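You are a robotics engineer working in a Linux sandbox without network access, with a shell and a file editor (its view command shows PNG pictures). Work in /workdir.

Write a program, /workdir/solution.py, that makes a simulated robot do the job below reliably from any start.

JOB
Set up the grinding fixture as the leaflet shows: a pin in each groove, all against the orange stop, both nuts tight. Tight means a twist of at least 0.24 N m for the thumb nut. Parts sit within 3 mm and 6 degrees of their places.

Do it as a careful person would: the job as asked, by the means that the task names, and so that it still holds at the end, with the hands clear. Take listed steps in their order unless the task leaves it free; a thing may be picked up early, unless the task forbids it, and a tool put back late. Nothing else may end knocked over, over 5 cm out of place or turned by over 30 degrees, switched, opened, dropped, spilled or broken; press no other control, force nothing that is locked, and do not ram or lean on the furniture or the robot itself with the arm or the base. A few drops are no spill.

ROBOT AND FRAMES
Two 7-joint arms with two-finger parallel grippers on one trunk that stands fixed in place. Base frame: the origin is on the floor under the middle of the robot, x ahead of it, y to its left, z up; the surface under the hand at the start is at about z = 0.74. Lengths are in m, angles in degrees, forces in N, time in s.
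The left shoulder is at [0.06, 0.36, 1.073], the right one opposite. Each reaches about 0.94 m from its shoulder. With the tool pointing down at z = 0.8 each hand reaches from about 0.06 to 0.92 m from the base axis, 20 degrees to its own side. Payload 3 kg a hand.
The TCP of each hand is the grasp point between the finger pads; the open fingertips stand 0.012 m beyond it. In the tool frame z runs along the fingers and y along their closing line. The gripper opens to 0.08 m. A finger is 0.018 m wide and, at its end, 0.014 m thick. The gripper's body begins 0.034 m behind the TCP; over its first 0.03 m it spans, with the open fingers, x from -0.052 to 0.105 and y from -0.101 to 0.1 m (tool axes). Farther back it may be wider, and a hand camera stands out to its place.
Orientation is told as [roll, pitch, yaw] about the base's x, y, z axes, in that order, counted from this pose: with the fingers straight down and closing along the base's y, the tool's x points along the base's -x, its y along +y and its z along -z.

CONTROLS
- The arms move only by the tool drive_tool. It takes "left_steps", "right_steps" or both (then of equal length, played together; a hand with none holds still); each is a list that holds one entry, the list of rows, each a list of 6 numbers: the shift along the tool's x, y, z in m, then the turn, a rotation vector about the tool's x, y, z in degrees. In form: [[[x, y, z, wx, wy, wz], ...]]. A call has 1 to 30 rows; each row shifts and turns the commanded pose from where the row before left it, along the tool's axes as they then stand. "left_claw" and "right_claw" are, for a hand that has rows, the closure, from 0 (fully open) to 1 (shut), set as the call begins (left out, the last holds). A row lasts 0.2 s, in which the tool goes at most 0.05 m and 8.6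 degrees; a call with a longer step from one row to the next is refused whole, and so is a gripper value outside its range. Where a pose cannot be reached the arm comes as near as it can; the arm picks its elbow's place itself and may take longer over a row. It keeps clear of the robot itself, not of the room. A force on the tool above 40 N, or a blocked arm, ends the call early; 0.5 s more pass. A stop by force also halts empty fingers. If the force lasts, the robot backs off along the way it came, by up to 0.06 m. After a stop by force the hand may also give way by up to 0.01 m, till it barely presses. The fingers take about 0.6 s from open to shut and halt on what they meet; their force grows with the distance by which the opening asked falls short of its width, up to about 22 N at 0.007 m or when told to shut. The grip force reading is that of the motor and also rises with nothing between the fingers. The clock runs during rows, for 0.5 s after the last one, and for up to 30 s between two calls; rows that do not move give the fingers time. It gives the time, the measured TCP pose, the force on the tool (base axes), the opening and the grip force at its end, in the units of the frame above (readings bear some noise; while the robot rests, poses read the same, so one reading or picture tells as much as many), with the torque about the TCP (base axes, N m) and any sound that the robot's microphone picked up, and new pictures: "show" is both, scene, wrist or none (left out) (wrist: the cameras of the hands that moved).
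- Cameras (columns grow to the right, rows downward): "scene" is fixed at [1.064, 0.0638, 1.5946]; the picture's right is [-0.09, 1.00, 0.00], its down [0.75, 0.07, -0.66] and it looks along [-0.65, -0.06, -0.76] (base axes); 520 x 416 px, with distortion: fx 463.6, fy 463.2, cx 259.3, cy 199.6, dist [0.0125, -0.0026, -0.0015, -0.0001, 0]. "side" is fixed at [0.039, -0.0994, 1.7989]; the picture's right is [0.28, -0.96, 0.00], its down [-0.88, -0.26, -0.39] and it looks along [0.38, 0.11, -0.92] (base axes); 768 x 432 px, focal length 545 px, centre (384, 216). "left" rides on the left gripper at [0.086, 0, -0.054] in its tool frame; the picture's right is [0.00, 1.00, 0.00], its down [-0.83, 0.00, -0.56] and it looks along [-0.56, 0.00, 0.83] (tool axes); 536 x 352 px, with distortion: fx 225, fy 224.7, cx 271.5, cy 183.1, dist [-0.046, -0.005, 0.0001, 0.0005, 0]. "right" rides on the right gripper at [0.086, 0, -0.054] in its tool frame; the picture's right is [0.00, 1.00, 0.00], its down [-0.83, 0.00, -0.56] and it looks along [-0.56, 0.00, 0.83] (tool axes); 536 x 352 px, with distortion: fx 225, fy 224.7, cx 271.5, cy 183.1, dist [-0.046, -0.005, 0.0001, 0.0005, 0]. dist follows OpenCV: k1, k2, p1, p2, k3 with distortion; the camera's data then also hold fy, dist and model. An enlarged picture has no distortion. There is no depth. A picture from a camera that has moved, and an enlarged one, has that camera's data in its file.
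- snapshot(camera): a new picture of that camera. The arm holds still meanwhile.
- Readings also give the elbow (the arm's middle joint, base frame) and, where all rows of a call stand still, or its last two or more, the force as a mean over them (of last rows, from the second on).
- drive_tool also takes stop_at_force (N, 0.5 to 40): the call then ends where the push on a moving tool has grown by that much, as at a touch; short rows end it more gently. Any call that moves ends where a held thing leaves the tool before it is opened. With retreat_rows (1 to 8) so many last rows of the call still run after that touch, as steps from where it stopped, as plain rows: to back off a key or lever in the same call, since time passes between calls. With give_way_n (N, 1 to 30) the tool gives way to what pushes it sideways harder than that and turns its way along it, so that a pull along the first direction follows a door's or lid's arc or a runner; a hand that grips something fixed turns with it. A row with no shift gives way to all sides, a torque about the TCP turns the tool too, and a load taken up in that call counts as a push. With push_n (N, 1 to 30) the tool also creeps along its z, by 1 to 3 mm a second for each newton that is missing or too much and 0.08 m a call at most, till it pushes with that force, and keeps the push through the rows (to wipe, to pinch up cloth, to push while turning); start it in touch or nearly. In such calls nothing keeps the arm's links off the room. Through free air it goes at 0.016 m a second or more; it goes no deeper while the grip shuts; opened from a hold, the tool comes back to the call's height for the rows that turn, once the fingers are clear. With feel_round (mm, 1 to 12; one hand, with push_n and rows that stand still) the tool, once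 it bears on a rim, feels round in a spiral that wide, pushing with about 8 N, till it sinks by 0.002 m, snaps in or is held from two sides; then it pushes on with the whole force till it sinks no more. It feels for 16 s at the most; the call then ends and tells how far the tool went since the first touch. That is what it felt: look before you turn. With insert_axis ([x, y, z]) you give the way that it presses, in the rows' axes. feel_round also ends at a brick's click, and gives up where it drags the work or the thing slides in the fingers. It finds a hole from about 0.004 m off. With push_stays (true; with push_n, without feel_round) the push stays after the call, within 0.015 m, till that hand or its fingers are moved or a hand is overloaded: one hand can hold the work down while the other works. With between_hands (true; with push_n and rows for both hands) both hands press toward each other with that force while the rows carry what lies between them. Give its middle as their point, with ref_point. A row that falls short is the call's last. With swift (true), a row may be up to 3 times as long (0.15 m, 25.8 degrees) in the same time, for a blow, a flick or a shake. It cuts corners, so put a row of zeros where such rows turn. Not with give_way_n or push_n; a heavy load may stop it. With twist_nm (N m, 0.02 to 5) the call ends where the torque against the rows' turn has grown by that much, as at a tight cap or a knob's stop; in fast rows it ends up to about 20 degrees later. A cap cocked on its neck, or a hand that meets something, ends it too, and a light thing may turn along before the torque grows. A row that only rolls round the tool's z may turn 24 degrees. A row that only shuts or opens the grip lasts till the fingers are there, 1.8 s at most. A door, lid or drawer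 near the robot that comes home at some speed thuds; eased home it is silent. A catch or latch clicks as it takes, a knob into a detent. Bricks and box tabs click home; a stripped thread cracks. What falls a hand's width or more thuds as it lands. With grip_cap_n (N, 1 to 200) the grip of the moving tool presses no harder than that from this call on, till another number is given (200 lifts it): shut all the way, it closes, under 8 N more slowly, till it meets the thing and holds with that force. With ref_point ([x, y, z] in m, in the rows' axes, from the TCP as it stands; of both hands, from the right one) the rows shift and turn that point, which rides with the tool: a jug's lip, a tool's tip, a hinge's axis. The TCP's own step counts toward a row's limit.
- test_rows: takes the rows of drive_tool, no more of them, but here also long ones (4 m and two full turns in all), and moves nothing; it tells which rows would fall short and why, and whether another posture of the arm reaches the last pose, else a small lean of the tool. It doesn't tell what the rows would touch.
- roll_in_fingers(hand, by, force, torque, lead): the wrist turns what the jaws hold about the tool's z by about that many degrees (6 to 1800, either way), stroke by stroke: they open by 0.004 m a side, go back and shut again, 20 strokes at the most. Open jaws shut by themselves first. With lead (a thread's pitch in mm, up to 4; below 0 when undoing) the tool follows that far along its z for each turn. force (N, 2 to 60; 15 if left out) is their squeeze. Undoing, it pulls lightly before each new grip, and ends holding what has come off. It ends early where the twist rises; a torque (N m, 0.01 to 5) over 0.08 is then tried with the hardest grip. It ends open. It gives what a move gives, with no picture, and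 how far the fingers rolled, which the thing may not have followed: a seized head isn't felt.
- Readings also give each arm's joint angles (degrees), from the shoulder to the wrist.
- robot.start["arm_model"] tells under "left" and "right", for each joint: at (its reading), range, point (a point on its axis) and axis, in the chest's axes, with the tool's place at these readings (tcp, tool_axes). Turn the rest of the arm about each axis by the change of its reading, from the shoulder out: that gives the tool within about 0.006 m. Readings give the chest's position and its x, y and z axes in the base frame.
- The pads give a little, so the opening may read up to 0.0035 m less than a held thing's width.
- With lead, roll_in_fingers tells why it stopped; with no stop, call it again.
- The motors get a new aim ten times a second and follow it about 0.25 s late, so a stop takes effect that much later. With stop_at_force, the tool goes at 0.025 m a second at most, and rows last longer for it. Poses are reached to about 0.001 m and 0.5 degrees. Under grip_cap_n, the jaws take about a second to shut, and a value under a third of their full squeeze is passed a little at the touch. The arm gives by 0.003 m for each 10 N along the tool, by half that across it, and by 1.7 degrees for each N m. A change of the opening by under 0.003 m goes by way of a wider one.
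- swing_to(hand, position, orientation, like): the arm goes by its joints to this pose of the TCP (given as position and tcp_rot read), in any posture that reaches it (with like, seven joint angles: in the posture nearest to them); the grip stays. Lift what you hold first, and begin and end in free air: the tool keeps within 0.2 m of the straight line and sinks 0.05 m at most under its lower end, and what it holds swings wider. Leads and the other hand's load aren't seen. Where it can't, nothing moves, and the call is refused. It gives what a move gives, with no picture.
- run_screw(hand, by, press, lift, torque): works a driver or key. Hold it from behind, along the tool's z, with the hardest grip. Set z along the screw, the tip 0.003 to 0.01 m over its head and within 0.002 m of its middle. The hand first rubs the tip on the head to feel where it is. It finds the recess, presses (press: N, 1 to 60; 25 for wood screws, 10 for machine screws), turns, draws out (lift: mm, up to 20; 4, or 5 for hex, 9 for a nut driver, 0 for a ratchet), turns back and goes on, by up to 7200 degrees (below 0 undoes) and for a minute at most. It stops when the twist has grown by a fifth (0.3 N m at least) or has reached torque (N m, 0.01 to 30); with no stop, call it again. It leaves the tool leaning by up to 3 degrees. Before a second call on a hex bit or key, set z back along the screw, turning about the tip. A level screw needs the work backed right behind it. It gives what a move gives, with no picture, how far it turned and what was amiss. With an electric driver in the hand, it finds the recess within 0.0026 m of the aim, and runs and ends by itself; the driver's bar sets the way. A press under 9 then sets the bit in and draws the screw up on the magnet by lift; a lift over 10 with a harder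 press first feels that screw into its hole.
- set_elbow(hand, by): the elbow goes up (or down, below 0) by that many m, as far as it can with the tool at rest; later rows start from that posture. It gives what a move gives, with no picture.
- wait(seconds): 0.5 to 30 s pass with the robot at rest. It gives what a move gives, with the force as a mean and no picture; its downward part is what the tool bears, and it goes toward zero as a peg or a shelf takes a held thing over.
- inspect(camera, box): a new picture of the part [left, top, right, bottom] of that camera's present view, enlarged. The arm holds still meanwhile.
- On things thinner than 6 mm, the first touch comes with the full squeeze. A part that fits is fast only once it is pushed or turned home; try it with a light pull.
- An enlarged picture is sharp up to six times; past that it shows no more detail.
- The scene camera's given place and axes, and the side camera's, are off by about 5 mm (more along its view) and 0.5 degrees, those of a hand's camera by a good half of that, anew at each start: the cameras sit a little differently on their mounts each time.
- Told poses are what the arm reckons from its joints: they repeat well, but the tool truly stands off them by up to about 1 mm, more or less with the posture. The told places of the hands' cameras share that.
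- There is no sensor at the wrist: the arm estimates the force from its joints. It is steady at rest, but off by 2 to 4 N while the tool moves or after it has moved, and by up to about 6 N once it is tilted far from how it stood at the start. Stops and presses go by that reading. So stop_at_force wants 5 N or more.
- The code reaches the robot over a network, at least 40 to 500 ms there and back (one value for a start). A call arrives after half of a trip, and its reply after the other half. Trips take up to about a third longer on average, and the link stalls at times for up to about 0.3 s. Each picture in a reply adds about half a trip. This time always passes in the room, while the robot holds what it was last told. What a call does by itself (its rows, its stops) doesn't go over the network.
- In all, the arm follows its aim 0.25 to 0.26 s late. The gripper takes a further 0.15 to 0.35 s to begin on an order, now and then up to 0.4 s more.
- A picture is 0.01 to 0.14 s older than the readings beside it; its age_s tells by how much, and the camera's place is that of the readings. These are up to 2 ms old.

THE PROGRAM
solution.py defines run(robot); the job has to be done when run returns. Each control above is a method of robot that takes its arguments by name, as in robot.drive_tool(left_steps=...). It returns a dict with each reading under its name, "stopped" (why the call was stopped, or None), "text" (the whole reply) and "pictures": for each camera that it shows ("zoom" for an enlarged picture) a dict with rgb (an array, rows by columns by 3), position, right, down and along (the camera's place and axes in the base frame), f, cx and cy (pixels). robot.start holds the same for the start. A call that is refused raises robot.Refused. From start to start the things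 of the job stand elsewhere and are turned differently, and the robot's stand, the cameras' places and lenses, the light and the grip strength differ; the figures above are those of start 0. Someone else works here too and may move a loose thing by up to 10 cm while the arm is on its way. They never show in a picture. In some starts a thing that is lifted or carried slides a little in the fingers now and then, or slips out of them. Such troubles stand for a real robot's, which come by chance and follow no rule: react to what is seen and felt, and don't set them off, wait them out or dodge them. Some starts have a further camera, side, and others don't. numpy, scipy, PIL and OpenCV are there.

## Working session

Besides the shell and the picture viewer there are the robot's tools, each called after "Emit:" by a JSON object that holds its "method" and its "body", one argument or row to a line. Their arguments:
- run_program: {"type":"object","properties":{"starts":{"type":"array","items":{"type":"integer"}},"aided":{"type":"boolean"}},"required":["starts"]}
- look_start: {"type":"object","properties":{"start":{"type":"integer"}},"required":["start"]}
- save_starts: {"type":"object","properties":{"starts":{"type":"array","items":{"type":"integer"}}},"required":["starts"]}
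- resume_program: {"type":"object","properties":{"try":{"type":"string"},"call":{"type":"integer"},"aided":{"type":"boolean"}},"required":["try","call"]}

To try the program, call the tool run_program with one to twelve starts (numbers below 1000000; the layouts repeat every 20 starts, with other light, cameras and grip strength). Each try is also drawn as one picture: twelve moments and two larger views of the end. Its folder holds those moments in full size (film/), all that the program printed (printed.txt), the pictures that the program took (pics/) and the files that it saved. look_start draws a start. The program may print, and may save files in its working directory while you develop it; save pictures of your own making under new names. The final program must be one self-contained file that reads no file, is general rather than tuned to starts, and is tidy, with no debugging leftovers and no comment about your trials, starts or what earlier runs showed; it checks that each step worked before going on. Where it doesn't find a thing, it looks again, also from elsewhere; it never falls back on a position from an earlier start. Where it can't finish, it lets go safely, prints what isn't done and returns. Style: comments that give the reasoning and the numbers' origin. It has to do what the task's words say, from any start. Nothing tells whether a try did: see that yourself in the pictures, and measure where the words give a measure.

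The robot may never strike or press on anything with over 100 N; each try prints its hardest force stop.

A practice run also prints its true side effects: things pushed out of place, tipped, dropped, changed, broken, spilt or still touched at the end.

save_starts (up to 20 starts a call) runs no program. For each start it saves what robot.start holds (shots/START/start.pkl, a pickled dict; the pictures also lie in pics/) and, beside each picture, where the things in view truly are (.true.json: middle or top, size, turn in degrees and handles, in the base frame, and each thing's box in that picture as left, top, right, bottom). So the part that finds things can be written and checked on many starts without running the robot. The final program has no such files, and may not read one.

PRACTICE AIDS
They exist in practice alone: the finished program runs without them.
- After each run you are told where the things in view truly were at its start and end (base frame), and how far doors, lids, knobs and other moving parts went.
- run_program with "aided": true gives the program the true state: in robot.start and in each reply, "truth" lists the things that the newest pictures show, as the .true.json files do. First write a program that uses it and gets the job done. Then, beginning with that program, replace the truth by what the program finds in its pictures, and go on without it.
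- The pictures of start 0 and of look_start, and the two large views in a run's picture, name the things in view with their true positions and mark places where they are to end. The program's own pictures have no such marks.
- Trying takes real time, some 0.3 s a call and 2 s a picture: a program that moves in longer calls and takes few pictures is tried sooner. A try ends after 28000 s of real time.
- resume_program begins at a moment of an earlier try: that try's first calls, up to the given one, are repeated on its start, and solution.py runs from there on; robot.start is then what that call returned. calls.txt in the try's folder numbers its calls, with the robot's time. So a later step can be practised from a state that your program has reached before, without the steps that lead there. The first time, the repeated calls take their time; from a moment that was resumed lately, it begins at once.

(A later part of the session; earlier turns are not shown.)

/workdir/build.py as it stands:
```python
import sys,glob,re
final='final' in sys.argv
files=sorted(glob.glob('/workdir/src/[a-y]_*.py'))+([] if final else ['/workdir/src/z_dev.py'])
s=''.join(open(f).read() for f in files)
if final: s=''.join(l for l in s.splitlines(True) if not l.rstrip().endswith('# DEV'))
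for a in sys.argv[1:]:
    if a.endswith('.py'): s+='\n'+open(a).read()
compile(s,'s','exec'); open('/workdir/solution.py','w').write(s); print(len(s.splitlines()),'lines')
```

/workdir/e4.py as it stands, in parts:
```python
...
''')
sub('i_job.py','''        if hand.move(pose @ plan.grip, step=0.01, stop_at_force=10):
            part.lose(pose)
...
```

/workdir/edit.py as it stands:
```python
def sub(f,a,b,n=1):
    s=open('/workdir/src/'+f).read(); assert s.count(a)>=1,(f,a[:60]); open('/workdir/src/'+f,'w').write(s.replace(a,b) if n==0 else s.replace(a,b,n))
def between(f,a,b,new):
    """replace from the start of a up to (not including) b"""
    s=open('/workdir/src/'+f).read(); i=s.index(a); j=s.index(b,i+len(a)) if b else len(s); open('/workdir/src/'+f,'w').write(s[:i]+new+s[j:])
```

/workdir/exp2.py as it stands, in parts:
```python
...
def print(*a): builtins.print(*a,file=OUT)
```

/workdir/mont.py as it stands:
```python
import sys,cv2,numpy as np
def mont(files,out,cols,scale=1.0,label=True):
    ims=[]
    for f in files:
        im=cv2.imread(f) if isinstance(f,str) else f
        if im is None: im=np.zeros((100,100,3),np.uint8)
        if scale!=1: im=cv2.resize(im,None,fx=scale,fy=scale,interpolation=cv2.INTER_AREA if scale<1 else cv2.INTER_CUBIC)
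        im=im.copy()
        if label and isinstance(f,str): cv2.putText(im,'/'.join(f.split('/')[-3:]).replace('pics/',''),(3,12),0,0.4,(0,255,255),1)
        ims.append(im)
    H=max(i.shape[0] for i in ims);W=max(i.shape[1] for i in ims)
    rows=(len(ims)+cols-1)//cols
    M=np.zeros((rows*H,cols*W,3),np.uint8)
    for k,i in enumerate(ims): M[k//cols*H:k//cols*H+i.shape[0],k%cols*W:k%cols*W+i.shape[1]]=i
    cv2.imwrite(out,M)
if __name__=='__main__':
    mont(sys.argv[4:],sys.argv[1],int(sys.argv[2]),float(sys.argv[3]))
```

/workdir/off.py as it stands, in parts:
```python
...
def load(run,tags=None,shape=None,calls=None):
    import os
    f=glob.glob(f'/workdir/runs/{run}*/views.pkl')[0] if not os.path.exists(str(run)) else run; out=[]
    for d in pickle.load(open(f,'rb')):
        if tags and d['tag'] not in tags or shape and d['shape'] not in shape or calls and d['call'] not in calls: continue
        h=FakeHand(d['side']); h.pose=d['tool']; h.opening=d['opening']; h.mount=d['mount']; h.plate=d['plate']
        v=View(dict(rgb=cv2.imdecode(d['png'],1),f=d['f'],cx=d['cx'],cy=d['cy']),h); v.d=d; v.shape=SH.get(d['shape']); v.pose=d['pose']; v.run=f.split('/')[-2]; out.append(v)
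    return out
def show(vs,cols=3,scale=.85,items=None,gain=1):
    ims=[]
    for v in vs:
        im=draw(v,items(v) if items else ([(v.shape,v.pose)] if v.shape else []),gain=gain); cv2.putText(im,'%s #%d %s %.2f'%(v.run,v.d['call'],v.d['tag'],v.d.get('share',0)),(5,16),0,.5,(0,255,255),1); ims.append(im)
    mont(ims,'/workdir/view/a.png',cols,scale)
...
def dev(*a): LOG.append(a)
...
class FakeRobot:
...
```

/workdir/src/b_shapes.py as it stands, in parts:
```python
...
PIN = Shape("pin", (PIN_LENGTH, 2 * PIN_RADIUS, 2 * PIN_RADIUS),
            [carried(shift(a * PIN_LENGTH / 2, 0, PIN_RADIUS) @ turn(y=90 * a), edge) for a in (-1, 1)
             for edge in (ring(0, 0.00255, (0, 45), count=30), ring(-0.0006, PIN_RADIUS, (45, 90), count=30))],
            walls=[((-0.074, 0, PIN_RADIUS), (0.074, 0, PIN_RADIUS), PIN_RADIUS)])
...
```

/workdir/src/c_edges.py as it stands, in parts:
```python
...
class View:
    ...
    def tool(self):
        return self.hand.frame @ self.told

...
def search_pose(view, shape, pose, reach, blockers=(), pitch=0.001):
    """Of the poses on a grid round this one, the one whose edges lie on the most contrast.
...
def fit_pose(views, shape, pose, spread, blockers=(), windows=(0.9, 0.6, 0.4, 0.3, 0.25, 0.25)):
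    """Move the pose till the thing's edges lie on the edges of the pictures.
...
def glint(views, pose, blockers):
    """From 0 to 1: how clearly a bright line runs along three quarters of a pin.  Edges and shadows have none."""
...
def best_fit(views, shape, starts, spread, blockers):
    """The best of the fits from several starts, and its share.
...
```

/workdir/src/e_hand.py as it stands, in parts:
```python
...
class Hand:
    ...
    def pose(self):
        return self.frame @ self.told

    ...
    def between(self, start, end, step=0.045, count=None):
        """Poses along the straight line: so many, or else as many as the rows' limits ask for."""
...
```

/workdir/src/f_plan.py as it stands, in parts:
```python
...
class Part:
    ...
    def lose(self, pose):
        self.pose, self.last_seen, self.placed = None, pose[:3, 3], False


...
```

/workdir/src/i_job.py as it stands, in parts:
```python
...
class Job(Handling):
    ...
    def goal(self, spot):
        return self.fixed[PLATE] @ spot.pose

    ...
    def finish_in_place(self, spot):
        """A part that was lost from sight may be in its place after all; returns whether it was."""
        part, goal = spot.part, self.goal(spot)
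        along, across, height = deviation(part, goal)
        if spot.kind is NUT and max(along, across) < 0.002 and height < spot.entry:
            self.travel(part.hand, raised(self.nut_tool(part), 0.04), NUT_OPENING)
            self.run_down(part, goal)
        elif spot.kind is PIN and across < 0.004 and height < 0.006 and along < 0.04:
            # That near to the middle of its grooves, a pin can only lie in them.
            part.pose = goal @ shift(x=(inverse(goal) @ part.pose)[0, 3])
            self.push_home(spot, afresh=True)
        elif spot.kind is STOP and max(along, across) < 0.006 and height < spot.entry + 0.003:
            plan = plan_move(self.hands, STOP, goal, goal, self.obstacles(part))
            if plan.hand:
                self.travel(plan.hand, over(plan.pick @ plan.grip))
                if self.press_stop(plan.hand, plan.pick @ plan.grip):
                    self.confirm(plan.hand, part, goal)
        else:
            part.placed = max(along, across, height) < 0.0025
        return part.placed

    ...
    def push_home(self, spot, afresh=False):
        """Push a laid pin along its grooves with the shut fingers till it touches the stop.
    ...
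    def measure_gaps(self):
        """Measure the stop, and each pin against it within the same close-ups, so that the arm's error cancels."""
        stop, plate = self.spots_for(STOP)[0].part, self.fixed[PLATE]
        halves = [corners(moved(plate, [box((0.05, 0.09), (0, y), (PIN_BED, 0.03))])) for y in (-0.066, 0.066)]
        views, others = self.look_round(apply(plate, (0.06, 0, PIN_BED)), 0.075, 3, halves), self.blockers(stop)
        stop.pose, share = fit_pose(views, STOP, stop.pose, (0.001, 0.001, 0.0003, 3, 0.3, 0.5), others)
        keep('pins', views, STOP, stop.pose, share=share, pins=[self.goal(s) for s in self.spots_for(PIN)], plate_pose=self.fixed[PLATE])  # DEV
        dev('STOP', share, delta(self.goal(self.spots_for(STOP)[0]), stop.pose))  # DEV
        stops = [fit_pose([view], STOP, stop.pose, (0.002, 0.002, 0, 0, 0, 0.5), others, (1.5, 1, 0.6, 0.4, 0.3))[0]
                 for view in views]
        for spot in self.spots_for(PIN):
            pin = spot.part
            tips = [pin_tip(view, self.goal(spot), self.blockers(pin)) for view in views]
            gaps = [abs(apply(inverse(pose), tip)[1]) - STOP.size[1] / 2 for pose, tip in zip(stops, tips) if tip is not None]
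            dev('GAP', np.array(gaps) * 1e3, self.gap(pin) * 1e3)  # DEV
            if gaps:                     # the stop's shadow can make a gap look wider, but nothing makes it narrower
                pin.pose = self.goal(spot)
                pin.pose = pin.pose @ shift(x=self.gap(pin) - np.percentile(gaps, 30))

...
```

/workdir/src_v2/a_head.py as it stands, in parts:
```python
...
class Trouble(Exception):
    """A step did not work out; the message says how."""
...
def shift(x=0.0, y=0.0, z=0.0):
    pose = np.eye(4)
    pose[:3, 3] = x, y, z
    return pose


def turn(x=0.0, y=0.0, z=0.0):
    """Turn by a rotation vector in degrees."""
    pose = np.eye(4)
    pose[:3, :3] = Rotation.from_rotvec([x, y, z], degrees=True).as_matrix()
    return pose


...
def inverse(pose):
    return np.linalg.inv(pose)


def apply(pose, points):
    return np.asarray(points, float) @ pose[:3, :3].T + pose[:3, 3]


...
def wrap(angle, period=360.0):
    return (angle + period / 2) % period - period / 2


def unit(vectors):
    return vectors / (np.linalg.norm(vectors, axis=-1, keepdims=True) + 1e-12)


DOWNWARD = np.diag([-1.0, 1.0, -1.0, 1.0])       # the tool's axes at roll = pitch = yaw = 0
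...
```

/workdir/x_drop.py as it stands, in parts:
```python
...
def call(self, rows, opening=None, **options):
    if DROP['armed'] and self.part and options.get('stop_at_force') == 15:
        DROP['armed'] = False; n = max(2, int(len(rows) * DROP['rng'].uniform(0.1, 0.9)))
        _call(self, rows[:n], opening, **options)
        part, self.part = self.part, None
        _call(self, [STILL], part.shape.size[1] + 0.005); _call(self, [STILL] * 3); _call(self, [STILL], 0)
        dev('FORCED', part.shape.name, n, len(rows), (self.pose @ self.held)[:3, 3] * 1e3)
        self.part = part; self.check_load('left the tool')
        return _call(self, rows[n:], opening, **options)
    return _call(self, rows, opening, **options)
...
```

```bash
cd /workdir && sed -n 754,860p runs/028_start68/dev.txt | grep -E "^(SEEK|PLAN|PUT|TROUBLE|NUDGE|GAP|PUSH|CHECK|STOP)" | cut -c1-100 | head -22; cat > t53.py <<'E'
from off import *
run='028_start68'
ds=pickle.load(open(glob.glob(f'/workdir/runs/{run}*/views.pkl')[0],'rb'))
u=sorted(set(d['call'] for d in ds if d['tag']=='pins')); print(u); del ds
V=load(run,['pins'],calls=[u[1]])
show([V[0],V[1],V[2],V[4],V[7],V[8]],cols=3,scale=0.9,items=lambda v:[])
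E
python3 t53.py
```

```text
TROUBLE a pin does not stay against the stop
SEEK pin [ 631.   -108.89  760.  ] 0.115 (0.25, 0, '[629. -53. 776.]') (0.24, 0, '[630. -76. 772.]')
SEEK pin [629.08 -52.82 779.1 ] 0.040 (0.31, 0, '[634. -85. 775.]') (0.27, 0, '[629. -23. 776.]') (0
SEEK pin [629.74 -75.77 775.21] 0.040 (0.27, 0, '[635. -88. 775.]') (0.25, 0, '[635. -45. 776.]') (0
SEEK pin [ 630.24 -107.23  782.11] 0.040 (0.31, 0, '[635. -88. 774.]') (0.21, 0, '[635. -68. 779.]')
SEEK pin [ 518. -112.  760.] 0.115 (0.59, 0, '[ 576. -108.  770.]') (0.44, 0, '[621. -87. 780.]') (0
SEEK pin [ 574.77 -107.8   772.72] 0.040 (0.72, 0, '[ 576. -108.  771.]') (0.7, 0, '[ 576. -108.  77
PLAN pin right 6.364 [36.    0.   14.38] lean 10.000 at [ 575.94 -108.03  771.11]
PUT pin 1.520 9 [ 605. -275.  740.] -45.000
PLAN pin right 1.773 [-69.    0.   12.5] lean -0.000 at [ 605.29 -275.93  740.  ]
PUSH 21.828 [-0.02 -0.28 -0.2 ][ 0.  0. -0.]
CHECK pin 0.777 [ 0.62 -0.23  0.03][ 0.01  0.   -0.27]
[383, 599, 627, 655, 790, 874, 931]
```

View /workdir/view/a.png

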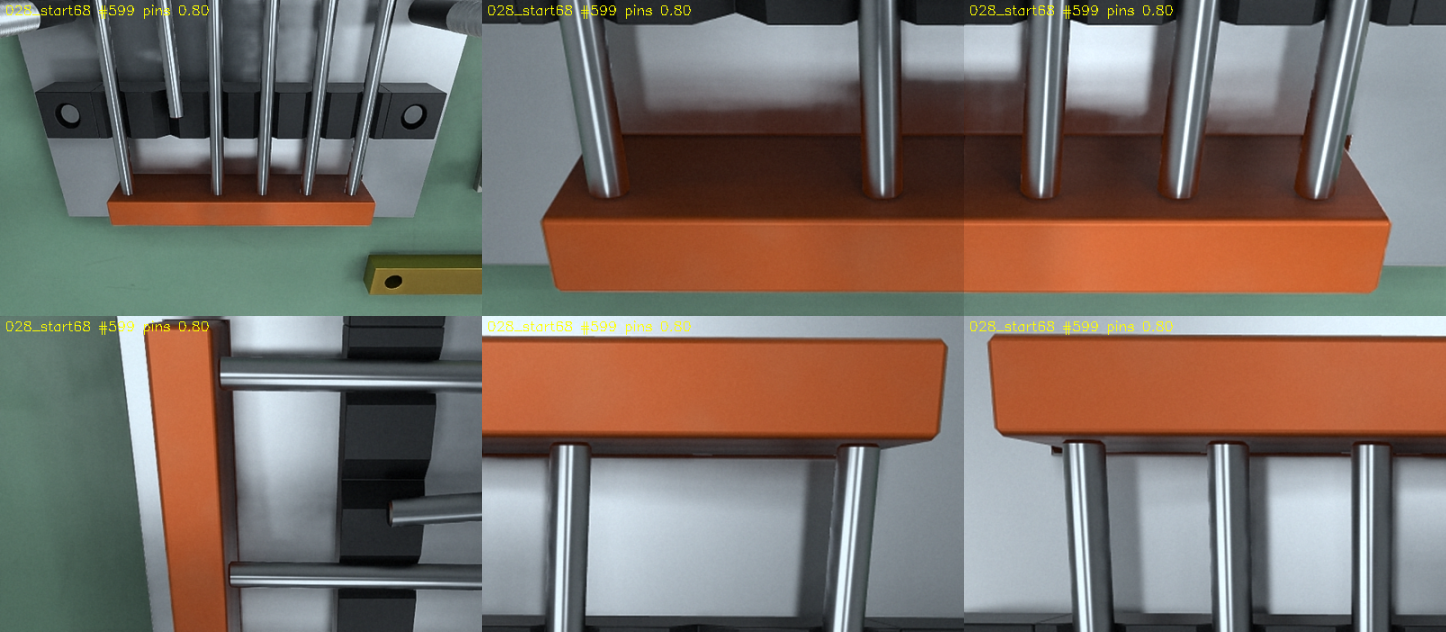

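```bash
cd /workdir && python3 - <<'E'
from edit import *
sub('i_job.py','''            if gaps:                     # the stop's shadow''','''            if gaps and np.median(gaps) > 0.02:
                pin.lose(pin.pose)
                raise Trouble("a pin does not reach to the stop")
            if gaps:                     # the stop's shadow''')
sub('i_job.py','''                self.push_home(spot, afresh=True)
        raise Trouble("a pin does not stay''','''                self.push_home(spot, afresh=True)
        short[0].part.lose(self.goal(short[0]))
        raise Trouble("a pin does not stay''')
E
f(){ sed -n "$2,$3p" runs/028_start$1/dev.txt | grep -v -E "^AUDIT|^PIN |^RACK|^PLATE" | grep -E "$4" | sed -E "s/ E \[[^]]*\]//; s/stopped in row/STOP/; s/ \((left|right) hand\)//; s/the force on the tool changed by as much as was asked;/force/; s/'stop_at_force'/saf/; s/\{\}//; s/  +/ /g" | cut -c1-150; echo; }
f 75 380 570 "^[A-Z]"; f 75 889 898 "."
```

```text
CHECK pin 0.860 [0.1 0.14 0.01][-0.01 0. -0.32]
PLAN pin left 0.296 [-69. 0. 7.] lean -0.000 at [628.08 322.73 764.19]
LOOK1 pin 1.042 [-0.36 -0.74 0.03][-0. 0. -0.13]
LOOK2 pin 1.062 [-0.05 0.06 -0.07][-0. -0. 0.17]
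HELD pin 0.660 0.727 [ 0.87 -0.25 -5.23][ 0.02 -5.02 -0.32]
PUT pin 3.200 24 [ 580. -175. 740.] 0.000
TROUBLE the pin did not go in as it was held
PLAN pin right 1.894 [-69. 0. 12.5] lean -0.000 at [ 580.53 -174.74 740. ]
LOOK1 pin 0.0 [ 1.37 1.77 -0.01][ 0. -0. 0.05]
TROUBLE the pin is not where it was
SEEK pin [ 580.53 -174.74 760. ] 0.115 (0.82, 0, '[ 581. -173. 736.]') (0.82, 0, '[ 581. -172. 738.]') (0.72, 0, '[ 572. -171. 733.]')
SEEK pin [ 580.57 -172.75 739.54] 0.040 (0.84, 0, '[ 580. -174. 741.]') (0.81, 0, '[ 580. -173. 738.]') (0.7, 0, '[ 571. -173. 739.]')
PLAN pin right 1.762 [-69. 0. 12.5] lean -0.000 at [ 580.01 -173.7 740. ]
LOOK1 pin 0.060464043 [-0.22 -1.9 -0. ][ 0. -0. -0.26]
TROUBLE the pin is not where it was
SEEK pin [ 580.01 -173.7 760. ] 0.115 (0.78, 0, '[ 581. -172. 736.]') (0.73, 0, '[ 580. -174. 739.]') (0.73, 0, '[ 573. -172. 735.]')
SEEK pin [ 581.02 -171.58 738.81] 0.040 (0.83, 0, '[ 580. -173. 740.]') (0.83, 0, '[ 580. -173. 740.]') (0.71, 0, '[ 571. -173. 739.]')
PLAN pin right 2.206 [-69. 0. 12.5] lean -0.000 at [ 580.08 -172.83 740. ]
LOOK1 pin 0.30151585 [ 0.54 -1.54 0.1 ][ 0. -0. -0.1]
LOOK2 pin 0.25369155 [ 0.17 -1.44 -0.01][-0. -0. -0.19]
TROUBLE the pin is not where it was
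SEEK pin [ 580.66 -174.36 760. ] 0.115 (0.82, 0, '[ 581. -173. 738.]') (0.81, 0, '[ 581. -172. 736.]') (0.73, 0, '[ 569. -172. 739.]')
SEEK pin [ 580.65 -172.54 741.65] 0.040 (0.85, 0, '[ 580. -174. 741.]') (0.85, 0, '[ 580. -173. 740.]') (0.72, 0, '[ 568. -173. 740.]')
PLAN pin right 1.780 [-69. 0. 12.5] lean -0.000 at [ 580.02 -173.64 740. ]
LOOK1 pin 0.814 [0.49 0.86 0.02][-0. -0. 0.24]
LOOK2 pin 0.40650058 [ 0.04 -0.06 0.1 ][ 0. -0. -0.09]

LOOK2 thumb nut 0.493 [ 0.04 -0.02 -0.06][-0. -0. 0.]
 #728 t1968 r [ 551. -164.8 758.8] [0.0, -28.0, 60.1] F [1.0, -2.7, -0.8] w 0.041 J [24, 32, 1, 127, 98, 16, -131] {saf: 10} 
 #729 t1969 r [ 550.9 -164.7 758.6] [-0.1, -28.0, 60.6] F [1.7, -2.5, 0.2] w 0.033 J [24, 32, 1, 127, 98, 16, -131] {'right_claw': 1.0} 
PUT thumb nut 5.839 77 [ 505. -125. 740.] 180.000
 #730 t1979 r [ 489.5 -127.5 785.6] [0.8, 46.8, 172.5] F [1.5, -3.8, -0.8] w 0.033 J [103, 63, -59, 150, -8, -27, -93] {saf: 15} 
 TEXT right hand out of reach, approached as far as the arm can: row 2 (row 2: joint 6 at its end (1 is at the shoulder); short by 0.003 m and 4.0 deg
 #731 t1980 r [ 492.8 -125.3 784.9] [0.5, 49.7, 176.7] F [1.4, -1.8, -0.1] w 0.033 J [101, 65, -55, 150, 1, -33, -103] {saf: 15} 
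 TEXT right hand out of reach, approached as far as the arm can: row 1 (row 1: joint 6 at its end (1 is at the shoulder); short by 0.004 m and 4.0 deg
 #732 t1981 r [ 493.3 -124.7 785.6] [0.5, 49.7, 176.8] F [2.2, -1.3, -0.1] w 0.033 J [102, 66, -56, 150, -1, -33, -100] 
TROUBLE the right hand did not get there (out of reach)
```

```bash
cd /workdir && cat > e4.py <<'E'
from edit import *
between('e_hand.py','''    def wrist(self, tool):''','''    def yaw(self, tool):''','''    def wrist(self, tool):
        """Distance from shoulder to wrist, the last joint's turn from the middle of its range, the arm's azimuth."""
        back = apply(tool, (0, 0, -0.207)) - self.shoulder       # link lengths from the arm's model
        wrist = back - 0.088 * unit(back - tool[:3, 2] * (back @ tool[:3, 2]))
        yaw = np.degrees(np.arctan2(-tool[0, 1], tool[1, 1]))
        azimuth = np.degrees(np.arctan2(back[1], back[0]))
        return np.linalg.norm(wrist), wrap(yaw - azimuth + self.sign * 45), azimuth

    def overbent(self, tool):
        """Whether the wrist would bend up from the forearm by over 25 degrees; it ends at 35.

        A hand that lies nearly level gets there only by pointing more or less across the arm's plane.
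        """
        distance, _, azimuth = self.wrist(tool)
        outward, sideways, upward = tool[:3, 2] @ turn(z=azimuth)[:3, :3]
        height = apply(tool, (0, 0, -0.207))[2] - self.shoulder[2]
        # The forearm's slope, from the triangle with sides of 0.327 and 0.393 m and its 12 degree crank.
        slope = np.arcsin(np.clip(height / distance, -1, 1)) - np.radians(12) \\
            - np.arccos((0.393 ** 2 + distance ** 2 - 0.327 ** 2) / (2 * 0.393 * distance))
        return upward * np.cos(slope) - outward * np.sin(slope) > max(0.42, abs(sideways)) \\
            or (upward > -0.7 and not -0.3 < outward < 0.8)

''')
between('e_hand.py','''        Reaching far across counts too''','''        failed = sum(''','''        Reaching far across counts too, since that is where the other arm rests; so does a pose like one that failed.
        """
        distance, joint, _ = self.wrist(tool)
        across = -self.sign * tool[1, 3]
        if not 0.225 < distance < 0.716 or abs(joint) > 152 or across > 0.22 or (tool[2, 2] > -0.9 and self.overbent(tool)):
            return np.inf
''')
E
python3 e4.py; cat > t54.py <<'E'
from off import *
import re
# check the overbent rule against logged poses: joint 5/6 readings
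j=Job(FakeRobot()); n=0; rows=[]
for f in sorted(glob.glob('/workdir/runs/02[6-8]*/dev.txt')):
    for l in open(f):
        m=re.match(r'\s+#\d+ t\d+ (l|r) \[(.*?)\] \[(.*?)\] F .* J \[(.*?)\]',l)
        if not m: continue
        h=j.left if m[1]=='l' else j.right; p=shift(*np.array(m[2].split(),float)/1e3); p[:3,:3]=Rotation.from_euler('xyz',eval(m[3]),degrees=True).as_matrix(); p=p@DOWNWARD; J=eval(m[4])
        if p[2,2]>-0.9 and 0.225<h.wrist(p)[0]<0.716: rows.append((h.overbent(p),abs(J[4])>150 or J[5]<-28,p[2,2]>-0.7,'claw\': 1.0' in l))
rows=np.array(rows); import collections; print('pred,limit,level,grip',collections.Counter(map(lambda r:tuple(map(int,r)),rows)))
V=load('028_start75',['pick'],['pin']); V=[v for v in V if v.hand.side=='right'][:6]; show(V,3,0.9)
E
python3 t54.py
```

```text
pred,limit,level,grip Counter({(0, 0, 0, 0): 1452, (0, 0, 0, 1): 156, (0, 0, 1, 0): 63, (1, 1, 1, 0): 35, (1, 0, 1, 0): 11, (0, 1, 1, 0): 8, (1, 0, 1, 1): 2, (0, 1, 0, 0): 1, (0, 1, 0, 1): 1, (1, 1, 1, 1): 1})
```

View /workdir/view/a.png

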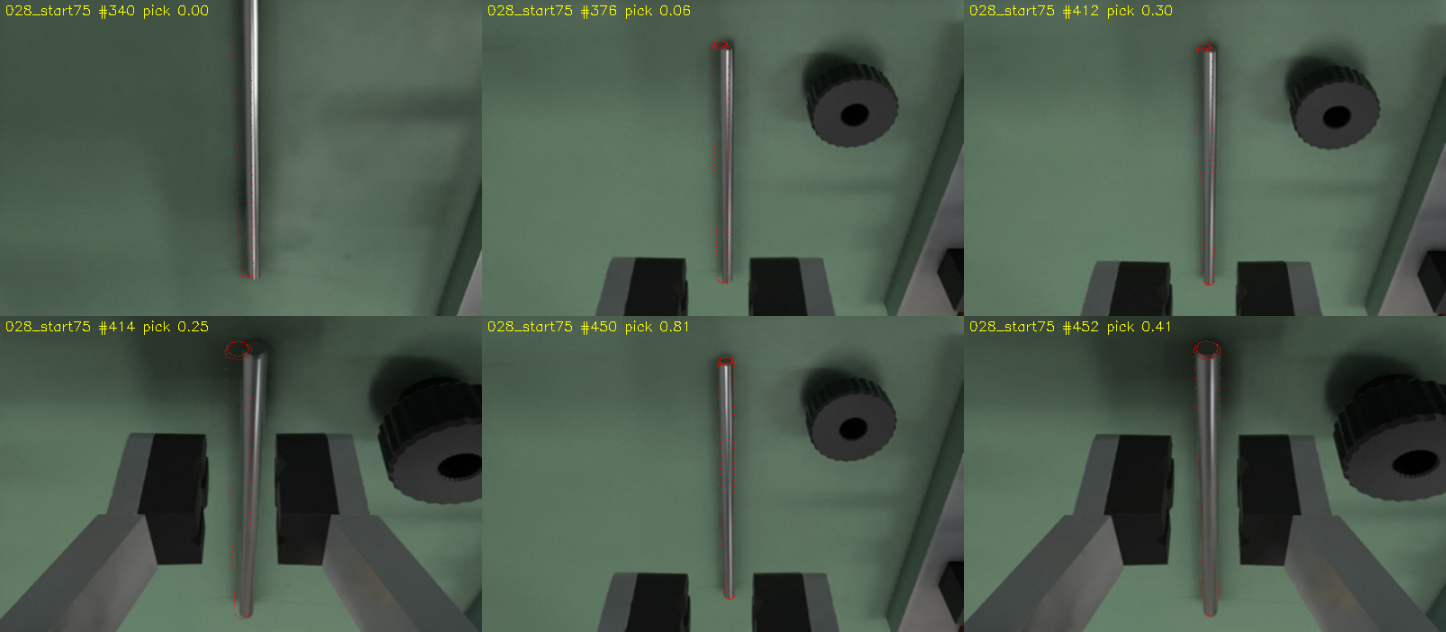

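```bash
cd /workdir && cat src/c_edges.py
```

```text
# ---------------------------------------------------------------------------------------------
# Measuring a thing's pose from its edges
# ---------------------------------------------------------------------------------------------

def sample(image, pixels):
    pixels = pixels.astype(np.float32)
    return cv2.remap(image, pixels[..., 0], pixels[..., 1], cv2.INTER_LINEAR, borderMode=cv2.BORDER_REPLICATE)


class View:
    """An enlarged (so undistorted) picture of a hand camera, with the hand's state at that time."""

    def __init__(self, picture, hand):
        self.rgb = np.asarray(picture["rgb"], np.float32)
        self.focal, self.centre = picture["f"], np.array([picture["cx"], picture["cy"]])
        self.hand, self.told, self.opening = hand, hand.told, hand.opening
        self.known_slopes, self.classes = {}, None
        # The square root evens out the grain between dark and bright things.
        self.tone = cv2.GaussianBlur(np.sqrt(self.rgb + 4), (0, 0), 0.8)
        self.grain = float(np.median(np.linalg.norm(self.tone[:, 2:] - self.tone[:, :-2], axis=2))) + 0.02

    @property
    def tool(self):
        return self.hand.frame @ self.told

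    @property
    def camera(self):
        return self.tool @ self.hand.mount

    def project(self, points):
        local = apply(inverse(self.camera), points)
        return local[..., :2] / np.maximum(local[..., 2:], 1e-3) * self.focal + self.centre

    def inside(self, pixels, margin=3):
        return ((pixels > margin) & (pixels < np.array(self.rgb.shape[1::-1]) - 1 - margin)).all(-1)

    def edges(self, shape, pose, blockers):
        """The thing's edge points that this view shows: own coordinates, pixels, normals in the picture."""
        eye = self.camera[:3, 3]
        own, directions = shape.seen_from(apply(inverse(pose), eye))
        points = apply(pose, own)
        pixels = self.project(points)
        along = unit(self.project(apply(pose, own + 1e-4 * directions)) - pixels)
        hand = moved(self.tool, finger_boxes(self.opening) + HAND_BODY[:1])
        covers = [(middle, half + 0.0004) for middle, half in hand] + list(blockers)
        shown = self.inside(pixels) & ~hidden(eye, points, covers)
        return own[shown], pixels[shown], np.c_[-along[:, 1], along[:, 0]][shown]

    def contrast(self, pixels, normals, offsets, base=1.0):
        """Colour step across each edge at the given offsets along its normal, in units of the grain."""
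        spots = pixels[:, None] + offsets[None, :, None] * normals[:, None]
        across, along = normals[:, None] * base, normals[:, None, ::-1] * [1.5, -1.5]
        step = sum(sample(self.tone, spots + across + k * along) - sample(self.tone, spots - across + k * along)
                   for k in (-1, 0, 1))
        return np.linalg.norm(step, axis=2) / (3 * self.grain)

    def slopes(self, blur):
        """Squared colour steps at a scale, by doubled direction, so that an edge's sign does not matter."""
        if blur not in self.known_slopes:
            tone = cv2.GaussianBlur(self.tone, (0, 0), blur) * (2.5 * blur / self.grain)
            dy, dx = np.gradient(tone, axis=(0, 1))
            self.known_slopes[blur] = np.dstack([(dx * dx - dy * dy).sum(2), (2 * dx * dy).sum(2)]).astype(np.float32)
        return self.known_slopes[blur]

    def pixel_size(self, point):
        return max(apply(inverse(self.camera), point)[2], 0.03) / self.focal


def edge_scores(view, slopes, pixels, normals):
    """From 0 to 1 for each of the rows of pixels, so that many fair edges count for more than a few glints."""
    nx, ny = normals.T
    square = sample(slopes, pixels) * view.inside(pixels)[..., None]
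    contrast = np.sqrt(np.maximum(square[..., 0] * (nx * nx - ny * ny) + square[..., 1] * 2 * nx * ny, 0))
    return contrast / (contrast + 8)


def search_pose(view, shape, pose, reach, blockers=(), pitch=0.001):
    """Of the poses on a grid round this one, the one whose edges lie on the most contrast.

    reach is the grid's half size (x, y, z in m and three turns in degrees, in the thing's own axes).
    Returns the pose and its score, from 0 to 1.
    """
    own, _, normals = view.edges(shape, pose, blockers)
    if len(own) < 12:
        return pose, 0.0
    some = slice(None, None, 1 + len(own) // 250)
    own, normals = own[some], normals[some]
    strides = [pitch] * 3 + [np.degrees(pitch / np.linalg.norm(own, axis=1).max())] * 3
    spans = [np.arange(-round(size / step), round(size / step) + 1) * step for size, step in zip(reach, strides)]
    shifts = np.array(list(itertools.product(*spans[:3])))
    slopes = view.slopes(max(1, round(0.5 * pitch / view.pixel_size(pose[:3, 3]))))
    best = pose, 0.0
    for angles in itertools.product(*spans[3:]):
        pixels = view.project(apply(pose, apply(turn(*angles), own) + shifts[:, None]))
        scores = edge_scores(view, slopes, pixels, normals).mean(1)
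        if scores.max() > best[1]:
            best = pose @ shift(*shifts[scores.argmax()]) @ turn(*angles), float(scores.max())
    return best


def fit_pose(views, shape, pose, spread, blockers=(), windows=(0.9, 0.6, 0.4, 0.3, 0.25, 0.25)):
    """Move the pose till the thing's edges lie on the edges of the pictures.

    spread is how well the pose is known beforehand (x, y, z in m and three turns in degrees, in the
    thing's own axes); windows tell in mm how far an edge is looked for in each round.  Returns the
    pose and the share of the edge points that have an edge of the picture within 0.3 mm.
    """
    spread = np.maximum(np.r_[spread[:3], np.radians(spread[3:])], 1e-7)
    total, share = np.zeros(6), 0.0
    for window in windows:
        matrix, vector, hits = np.diag(spread ** -2), -total / spread ** 2, []
        for view in views:
            own, pixels, normals = view.edges(shape, pose, blockers)
            if len(own) < 12:
                continue
            size = view.pixel_size(pose[:3, 3])
            offsets = np.linspace(-1, 1, 33) * max(window * 1e-3 / size, 1.2) * 1.5
            contrast = view.contrast(pixels, normals, offsets)
            peaks = (contrast[:, 1:-1] >= contrast[:, :-2]) & (contrast[:, 1:-1] > contrast[:, 2:])
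            liking = peaks * contrast[:, 1:-1] * np.exp(-(offsets[1:-1] / offsets[-1] * 1.5) ** 2 / 2)
            best = liking.argmax(1) + 1
            strength = contrast[np.arange(len(own)), best] * (liking.max(1) > 0)
            miss = offsets[best]
            hits.append((strength > 2.5) & (abs(miss) < max(0.0003 / size, 0.8)))
            slopes = np.stack([((view.project(apply(pose, own + 1e-5 * axis)) - pixels) * normals).sum(1) / 1e-5
                               for axis in np.eye(3)], 1)
            slopes = np.c_[slopes, np.cross(own, slopes)]
            # Neighbouring points share their errors, so each counts as if it were 0.5 mm uncertain.
            weight = (strength > 2.0) * strength / (strength + 5) / (1 + (miss / offsets[-1] * 4) ** 2)
            weight *= (size / 0.0005) ** 2
            matrix = matrix + slopes.T @ (weight[:, None] * slopes)
            vector = vector + slopes.T @ (weight * miss)
        if not hits:
            return pose, 0.0
        step = np.linalg.solve(matrix, vector)
        total += step
        pose = pose @ shift(*step[:3]) @ turn(*np.degrees(step[3:]))
        share = float(np.concatenate(hits).mean())
    return pose, share


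def glint(views, pose, blockers):
    """From 0 to 1: how clearly a bright line runs along three quarters of a pin.  Edges and shadows have none."""
    axis = apply(pose, np.outer(np.linspace(-0.07, 0.07, 29), (1, 0, 0)) + PIN_RADIUS * UP)
    rises = []
    for view in views:
        eye = view.camera[:3, 3]
        across = unit(np.cross(axis - eye, pose[:3, 0]))
        pixels = view.project(axis[:, None] + np.linspace(-0.0038, 0.0038, 21)[:, None] * across[:, None])
        strip = sample(view.tone, pixels).mean(2)
        sides = np.maximum(np.minimum.accumulate(strip, 1), np.minimum.accumulate(strip[:, ::-1], 1)[:, ::-1])
        covered = hidden(eye, axis + PIN_RADIUS * UP, list(blockers) + moved(view.tool, finger_boxes(view.opening)))
        rises += list((strip - sides).max(1)[view.inside(pixels).all(1) & ~covered])
    return min(1.0, np.percentile(rises, 25)) if rises else 0.0


def best_fit(views, shape, starts, spread, blockers):
    """The best of the fits from several starts, and its share.

    A pin's sides show poorly and its glint is easily taken for one.  So a pin is also tried a little to
    either side, and it is the glint that tells whether it is there.
    """
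    if shape is PIN:
        starts = starts + [starts[-1] @ shift(y=y) for y in (-0.0008, 0.0008, -0.0016, 0.0016)]
    pose, share = max((fit_pose(views, shape, start, spread, blockers) for start in starts), key=lambda fit: fit[1])
    return pose, (share + 0.2) * glint(views, pose, blockers) if shape is PIN else share


def solve_mount(views, plates, mount, plate):
    """The camera's pose on its hand, and the plate's, that make all views of the plate agree.

    plates holds the plate's pose as measured in each view with the mount as it was believed then.
    """
    marks = corners([box(PLATE_X, PLATE_Y, (0, 0))])[::2]
    seen = [apply(inverse(view.camera) @ pose, marks) for view, pose in zip(views, plates)]

    def poses(v):
        return mount @ shift(*v[:3] * 1e-3) @ turn(*v[3:6]), plate @ shift(*v[6:9] * 1e-3) @ turn(*v[9:])

    def misses(v):
        camera, base = poses(v)
        apart = [apply(view.tool @ camera, points) - apply(base, marks) for view, points in zip(views, seen)]
        # The arm's own error changes by some 0.3 mm between postures, and is 1 mm at most in height.
        return np.r_[np.ravel(apart) / 0.0003, v[:3] / 4, v[3:6] / 0.6, (base[2, 3] - PLATE_TOP) / 0.0005,
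                     v[9:11] / 0.1]

    result = least_squares(misses, np.zeros(12), loss="soft_l1")
    return (*poses(result.x), 0.0003 * np.median(abs(result.fun[:12 * len(views)])))
```

```bash
cd /workdir && python3 - <<'E'
from edit import *
between('c_edges.py','''    pose, share = max((fit_pose(views, shape, start''','''def solve_mount''','''    fits = [fit_pose(views, shape, start, spread, blockers) for start in starts]
    if shape is PIN:
        fits = [(pose, (share + 0.2) * glint(views, pose, blockers)) for pose, share in fits]
    return max(fits, key=lambda fit: fit[1])


''')
E
cat > t55.py <<'E'
from off import *
import sys
rng=np.random.default_rng(0)
for run in sys.argv[1:]:
    out=[]
    for v in load(run,['pick'],['pin']):
        if v.pose[2,3]>0.762 and v.pose[2,3]<0.766 and len(out)>1: continue
        p=v.pose; st,_=search_pose(v,PIN,p,(0.001,0.002,0,0,0,1))
        q,s=best_fit([v],PIN,[st,p],(0.002,0.002,0.0003,0,0,3),[]); s2=best_fit([v],PIN,[q],(0.002,0.002,0.0003,0,0,3),[])[1]
        d=inverse(p)@q; out.append('%d:%.2f>%.2f(%.1f)'%(p[2,3]*1e3,v.d['share'],s2,d[1,3]*1e3))
    print(run[-2:],*out)
E
timeout 550 python3 t55.py 028_start75 028_start66 028_start68 028_start60 028_start69 028_start73 028_start77 028_start71
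```

```text
75 764:0.90>0.86(0.1) 764:0.98>1.01(-0.0) 739:0.00>0.83(-2.1) 739:0.06>0.81(1.4) 740:0.30>0.71(-0.0) 740:0.25>0.41(2.1) 740:0.81>0.83(0.0) 740:0.41>0.41(-0.1)
66 763:0.93>0.90(0.0) 764:1.04>1.00(-0.0) 768:0.80>0.79(0.0) 768:0.75>0.75(-0.1) 739:0.94>0.94(-0.1) 740:0.86>0.88(-1.3)
68 764:1.04>1.03(0.0) 763:1.06>1.06(0.1) 775:0.79>0.87(-0.8) 775:0.76>0.67(-0.2) 777:0.83>0.83(0.2) 777:0.89>0.90(-0.1) 739:0.95>0.94(0.0) 739:0.97>0.98(-0.8) 771:0.92>0.92(0.0) 771:0.93>0.89(0.0) 739:0.89>0.90(-0.1) 740:0.96>0.95(-0.0)
60 764:0.91>0.91(0.0) 764:0.89>0.89(-0.1) 770:0.67>0.72(-0.0) 770:0.70>0.71(0.0)
69 763:1.00>1.00(-0.0) 763:0.96>0.96(0.1) 770:0.69>0.69(0.0) 769:0.89>0.90(0.2)
73 764:0.97>0.97(0.0) 764:0.96>0.95(-0.2)
77 764:0.95>0.95(-0.0) 764:1.01>0.99(0.0) 750:0.82>0.82(0.0) 750:0.72>0.76(0.8) 739:0.94>0.94(0.1) 739:0.85>0.85(-0.0)
71 764:0.92>0.93(0.1) 764:0.99>0.98(0.1) 776:0.85>0.85(-0.0) 776:0.83>0.84(0.2) 779:0.82>0.82(0.0) 779:0.77>0.77(-0.0) 740:0.86>0.87(-0.0) 740:0.81>0.76(0.2)
```

```bash
cd /workdir && python3 build.py x_drop.py && python3 -c "import ast;ast.parse(open('solution.py').read())"
```

```text
2332 lines
```

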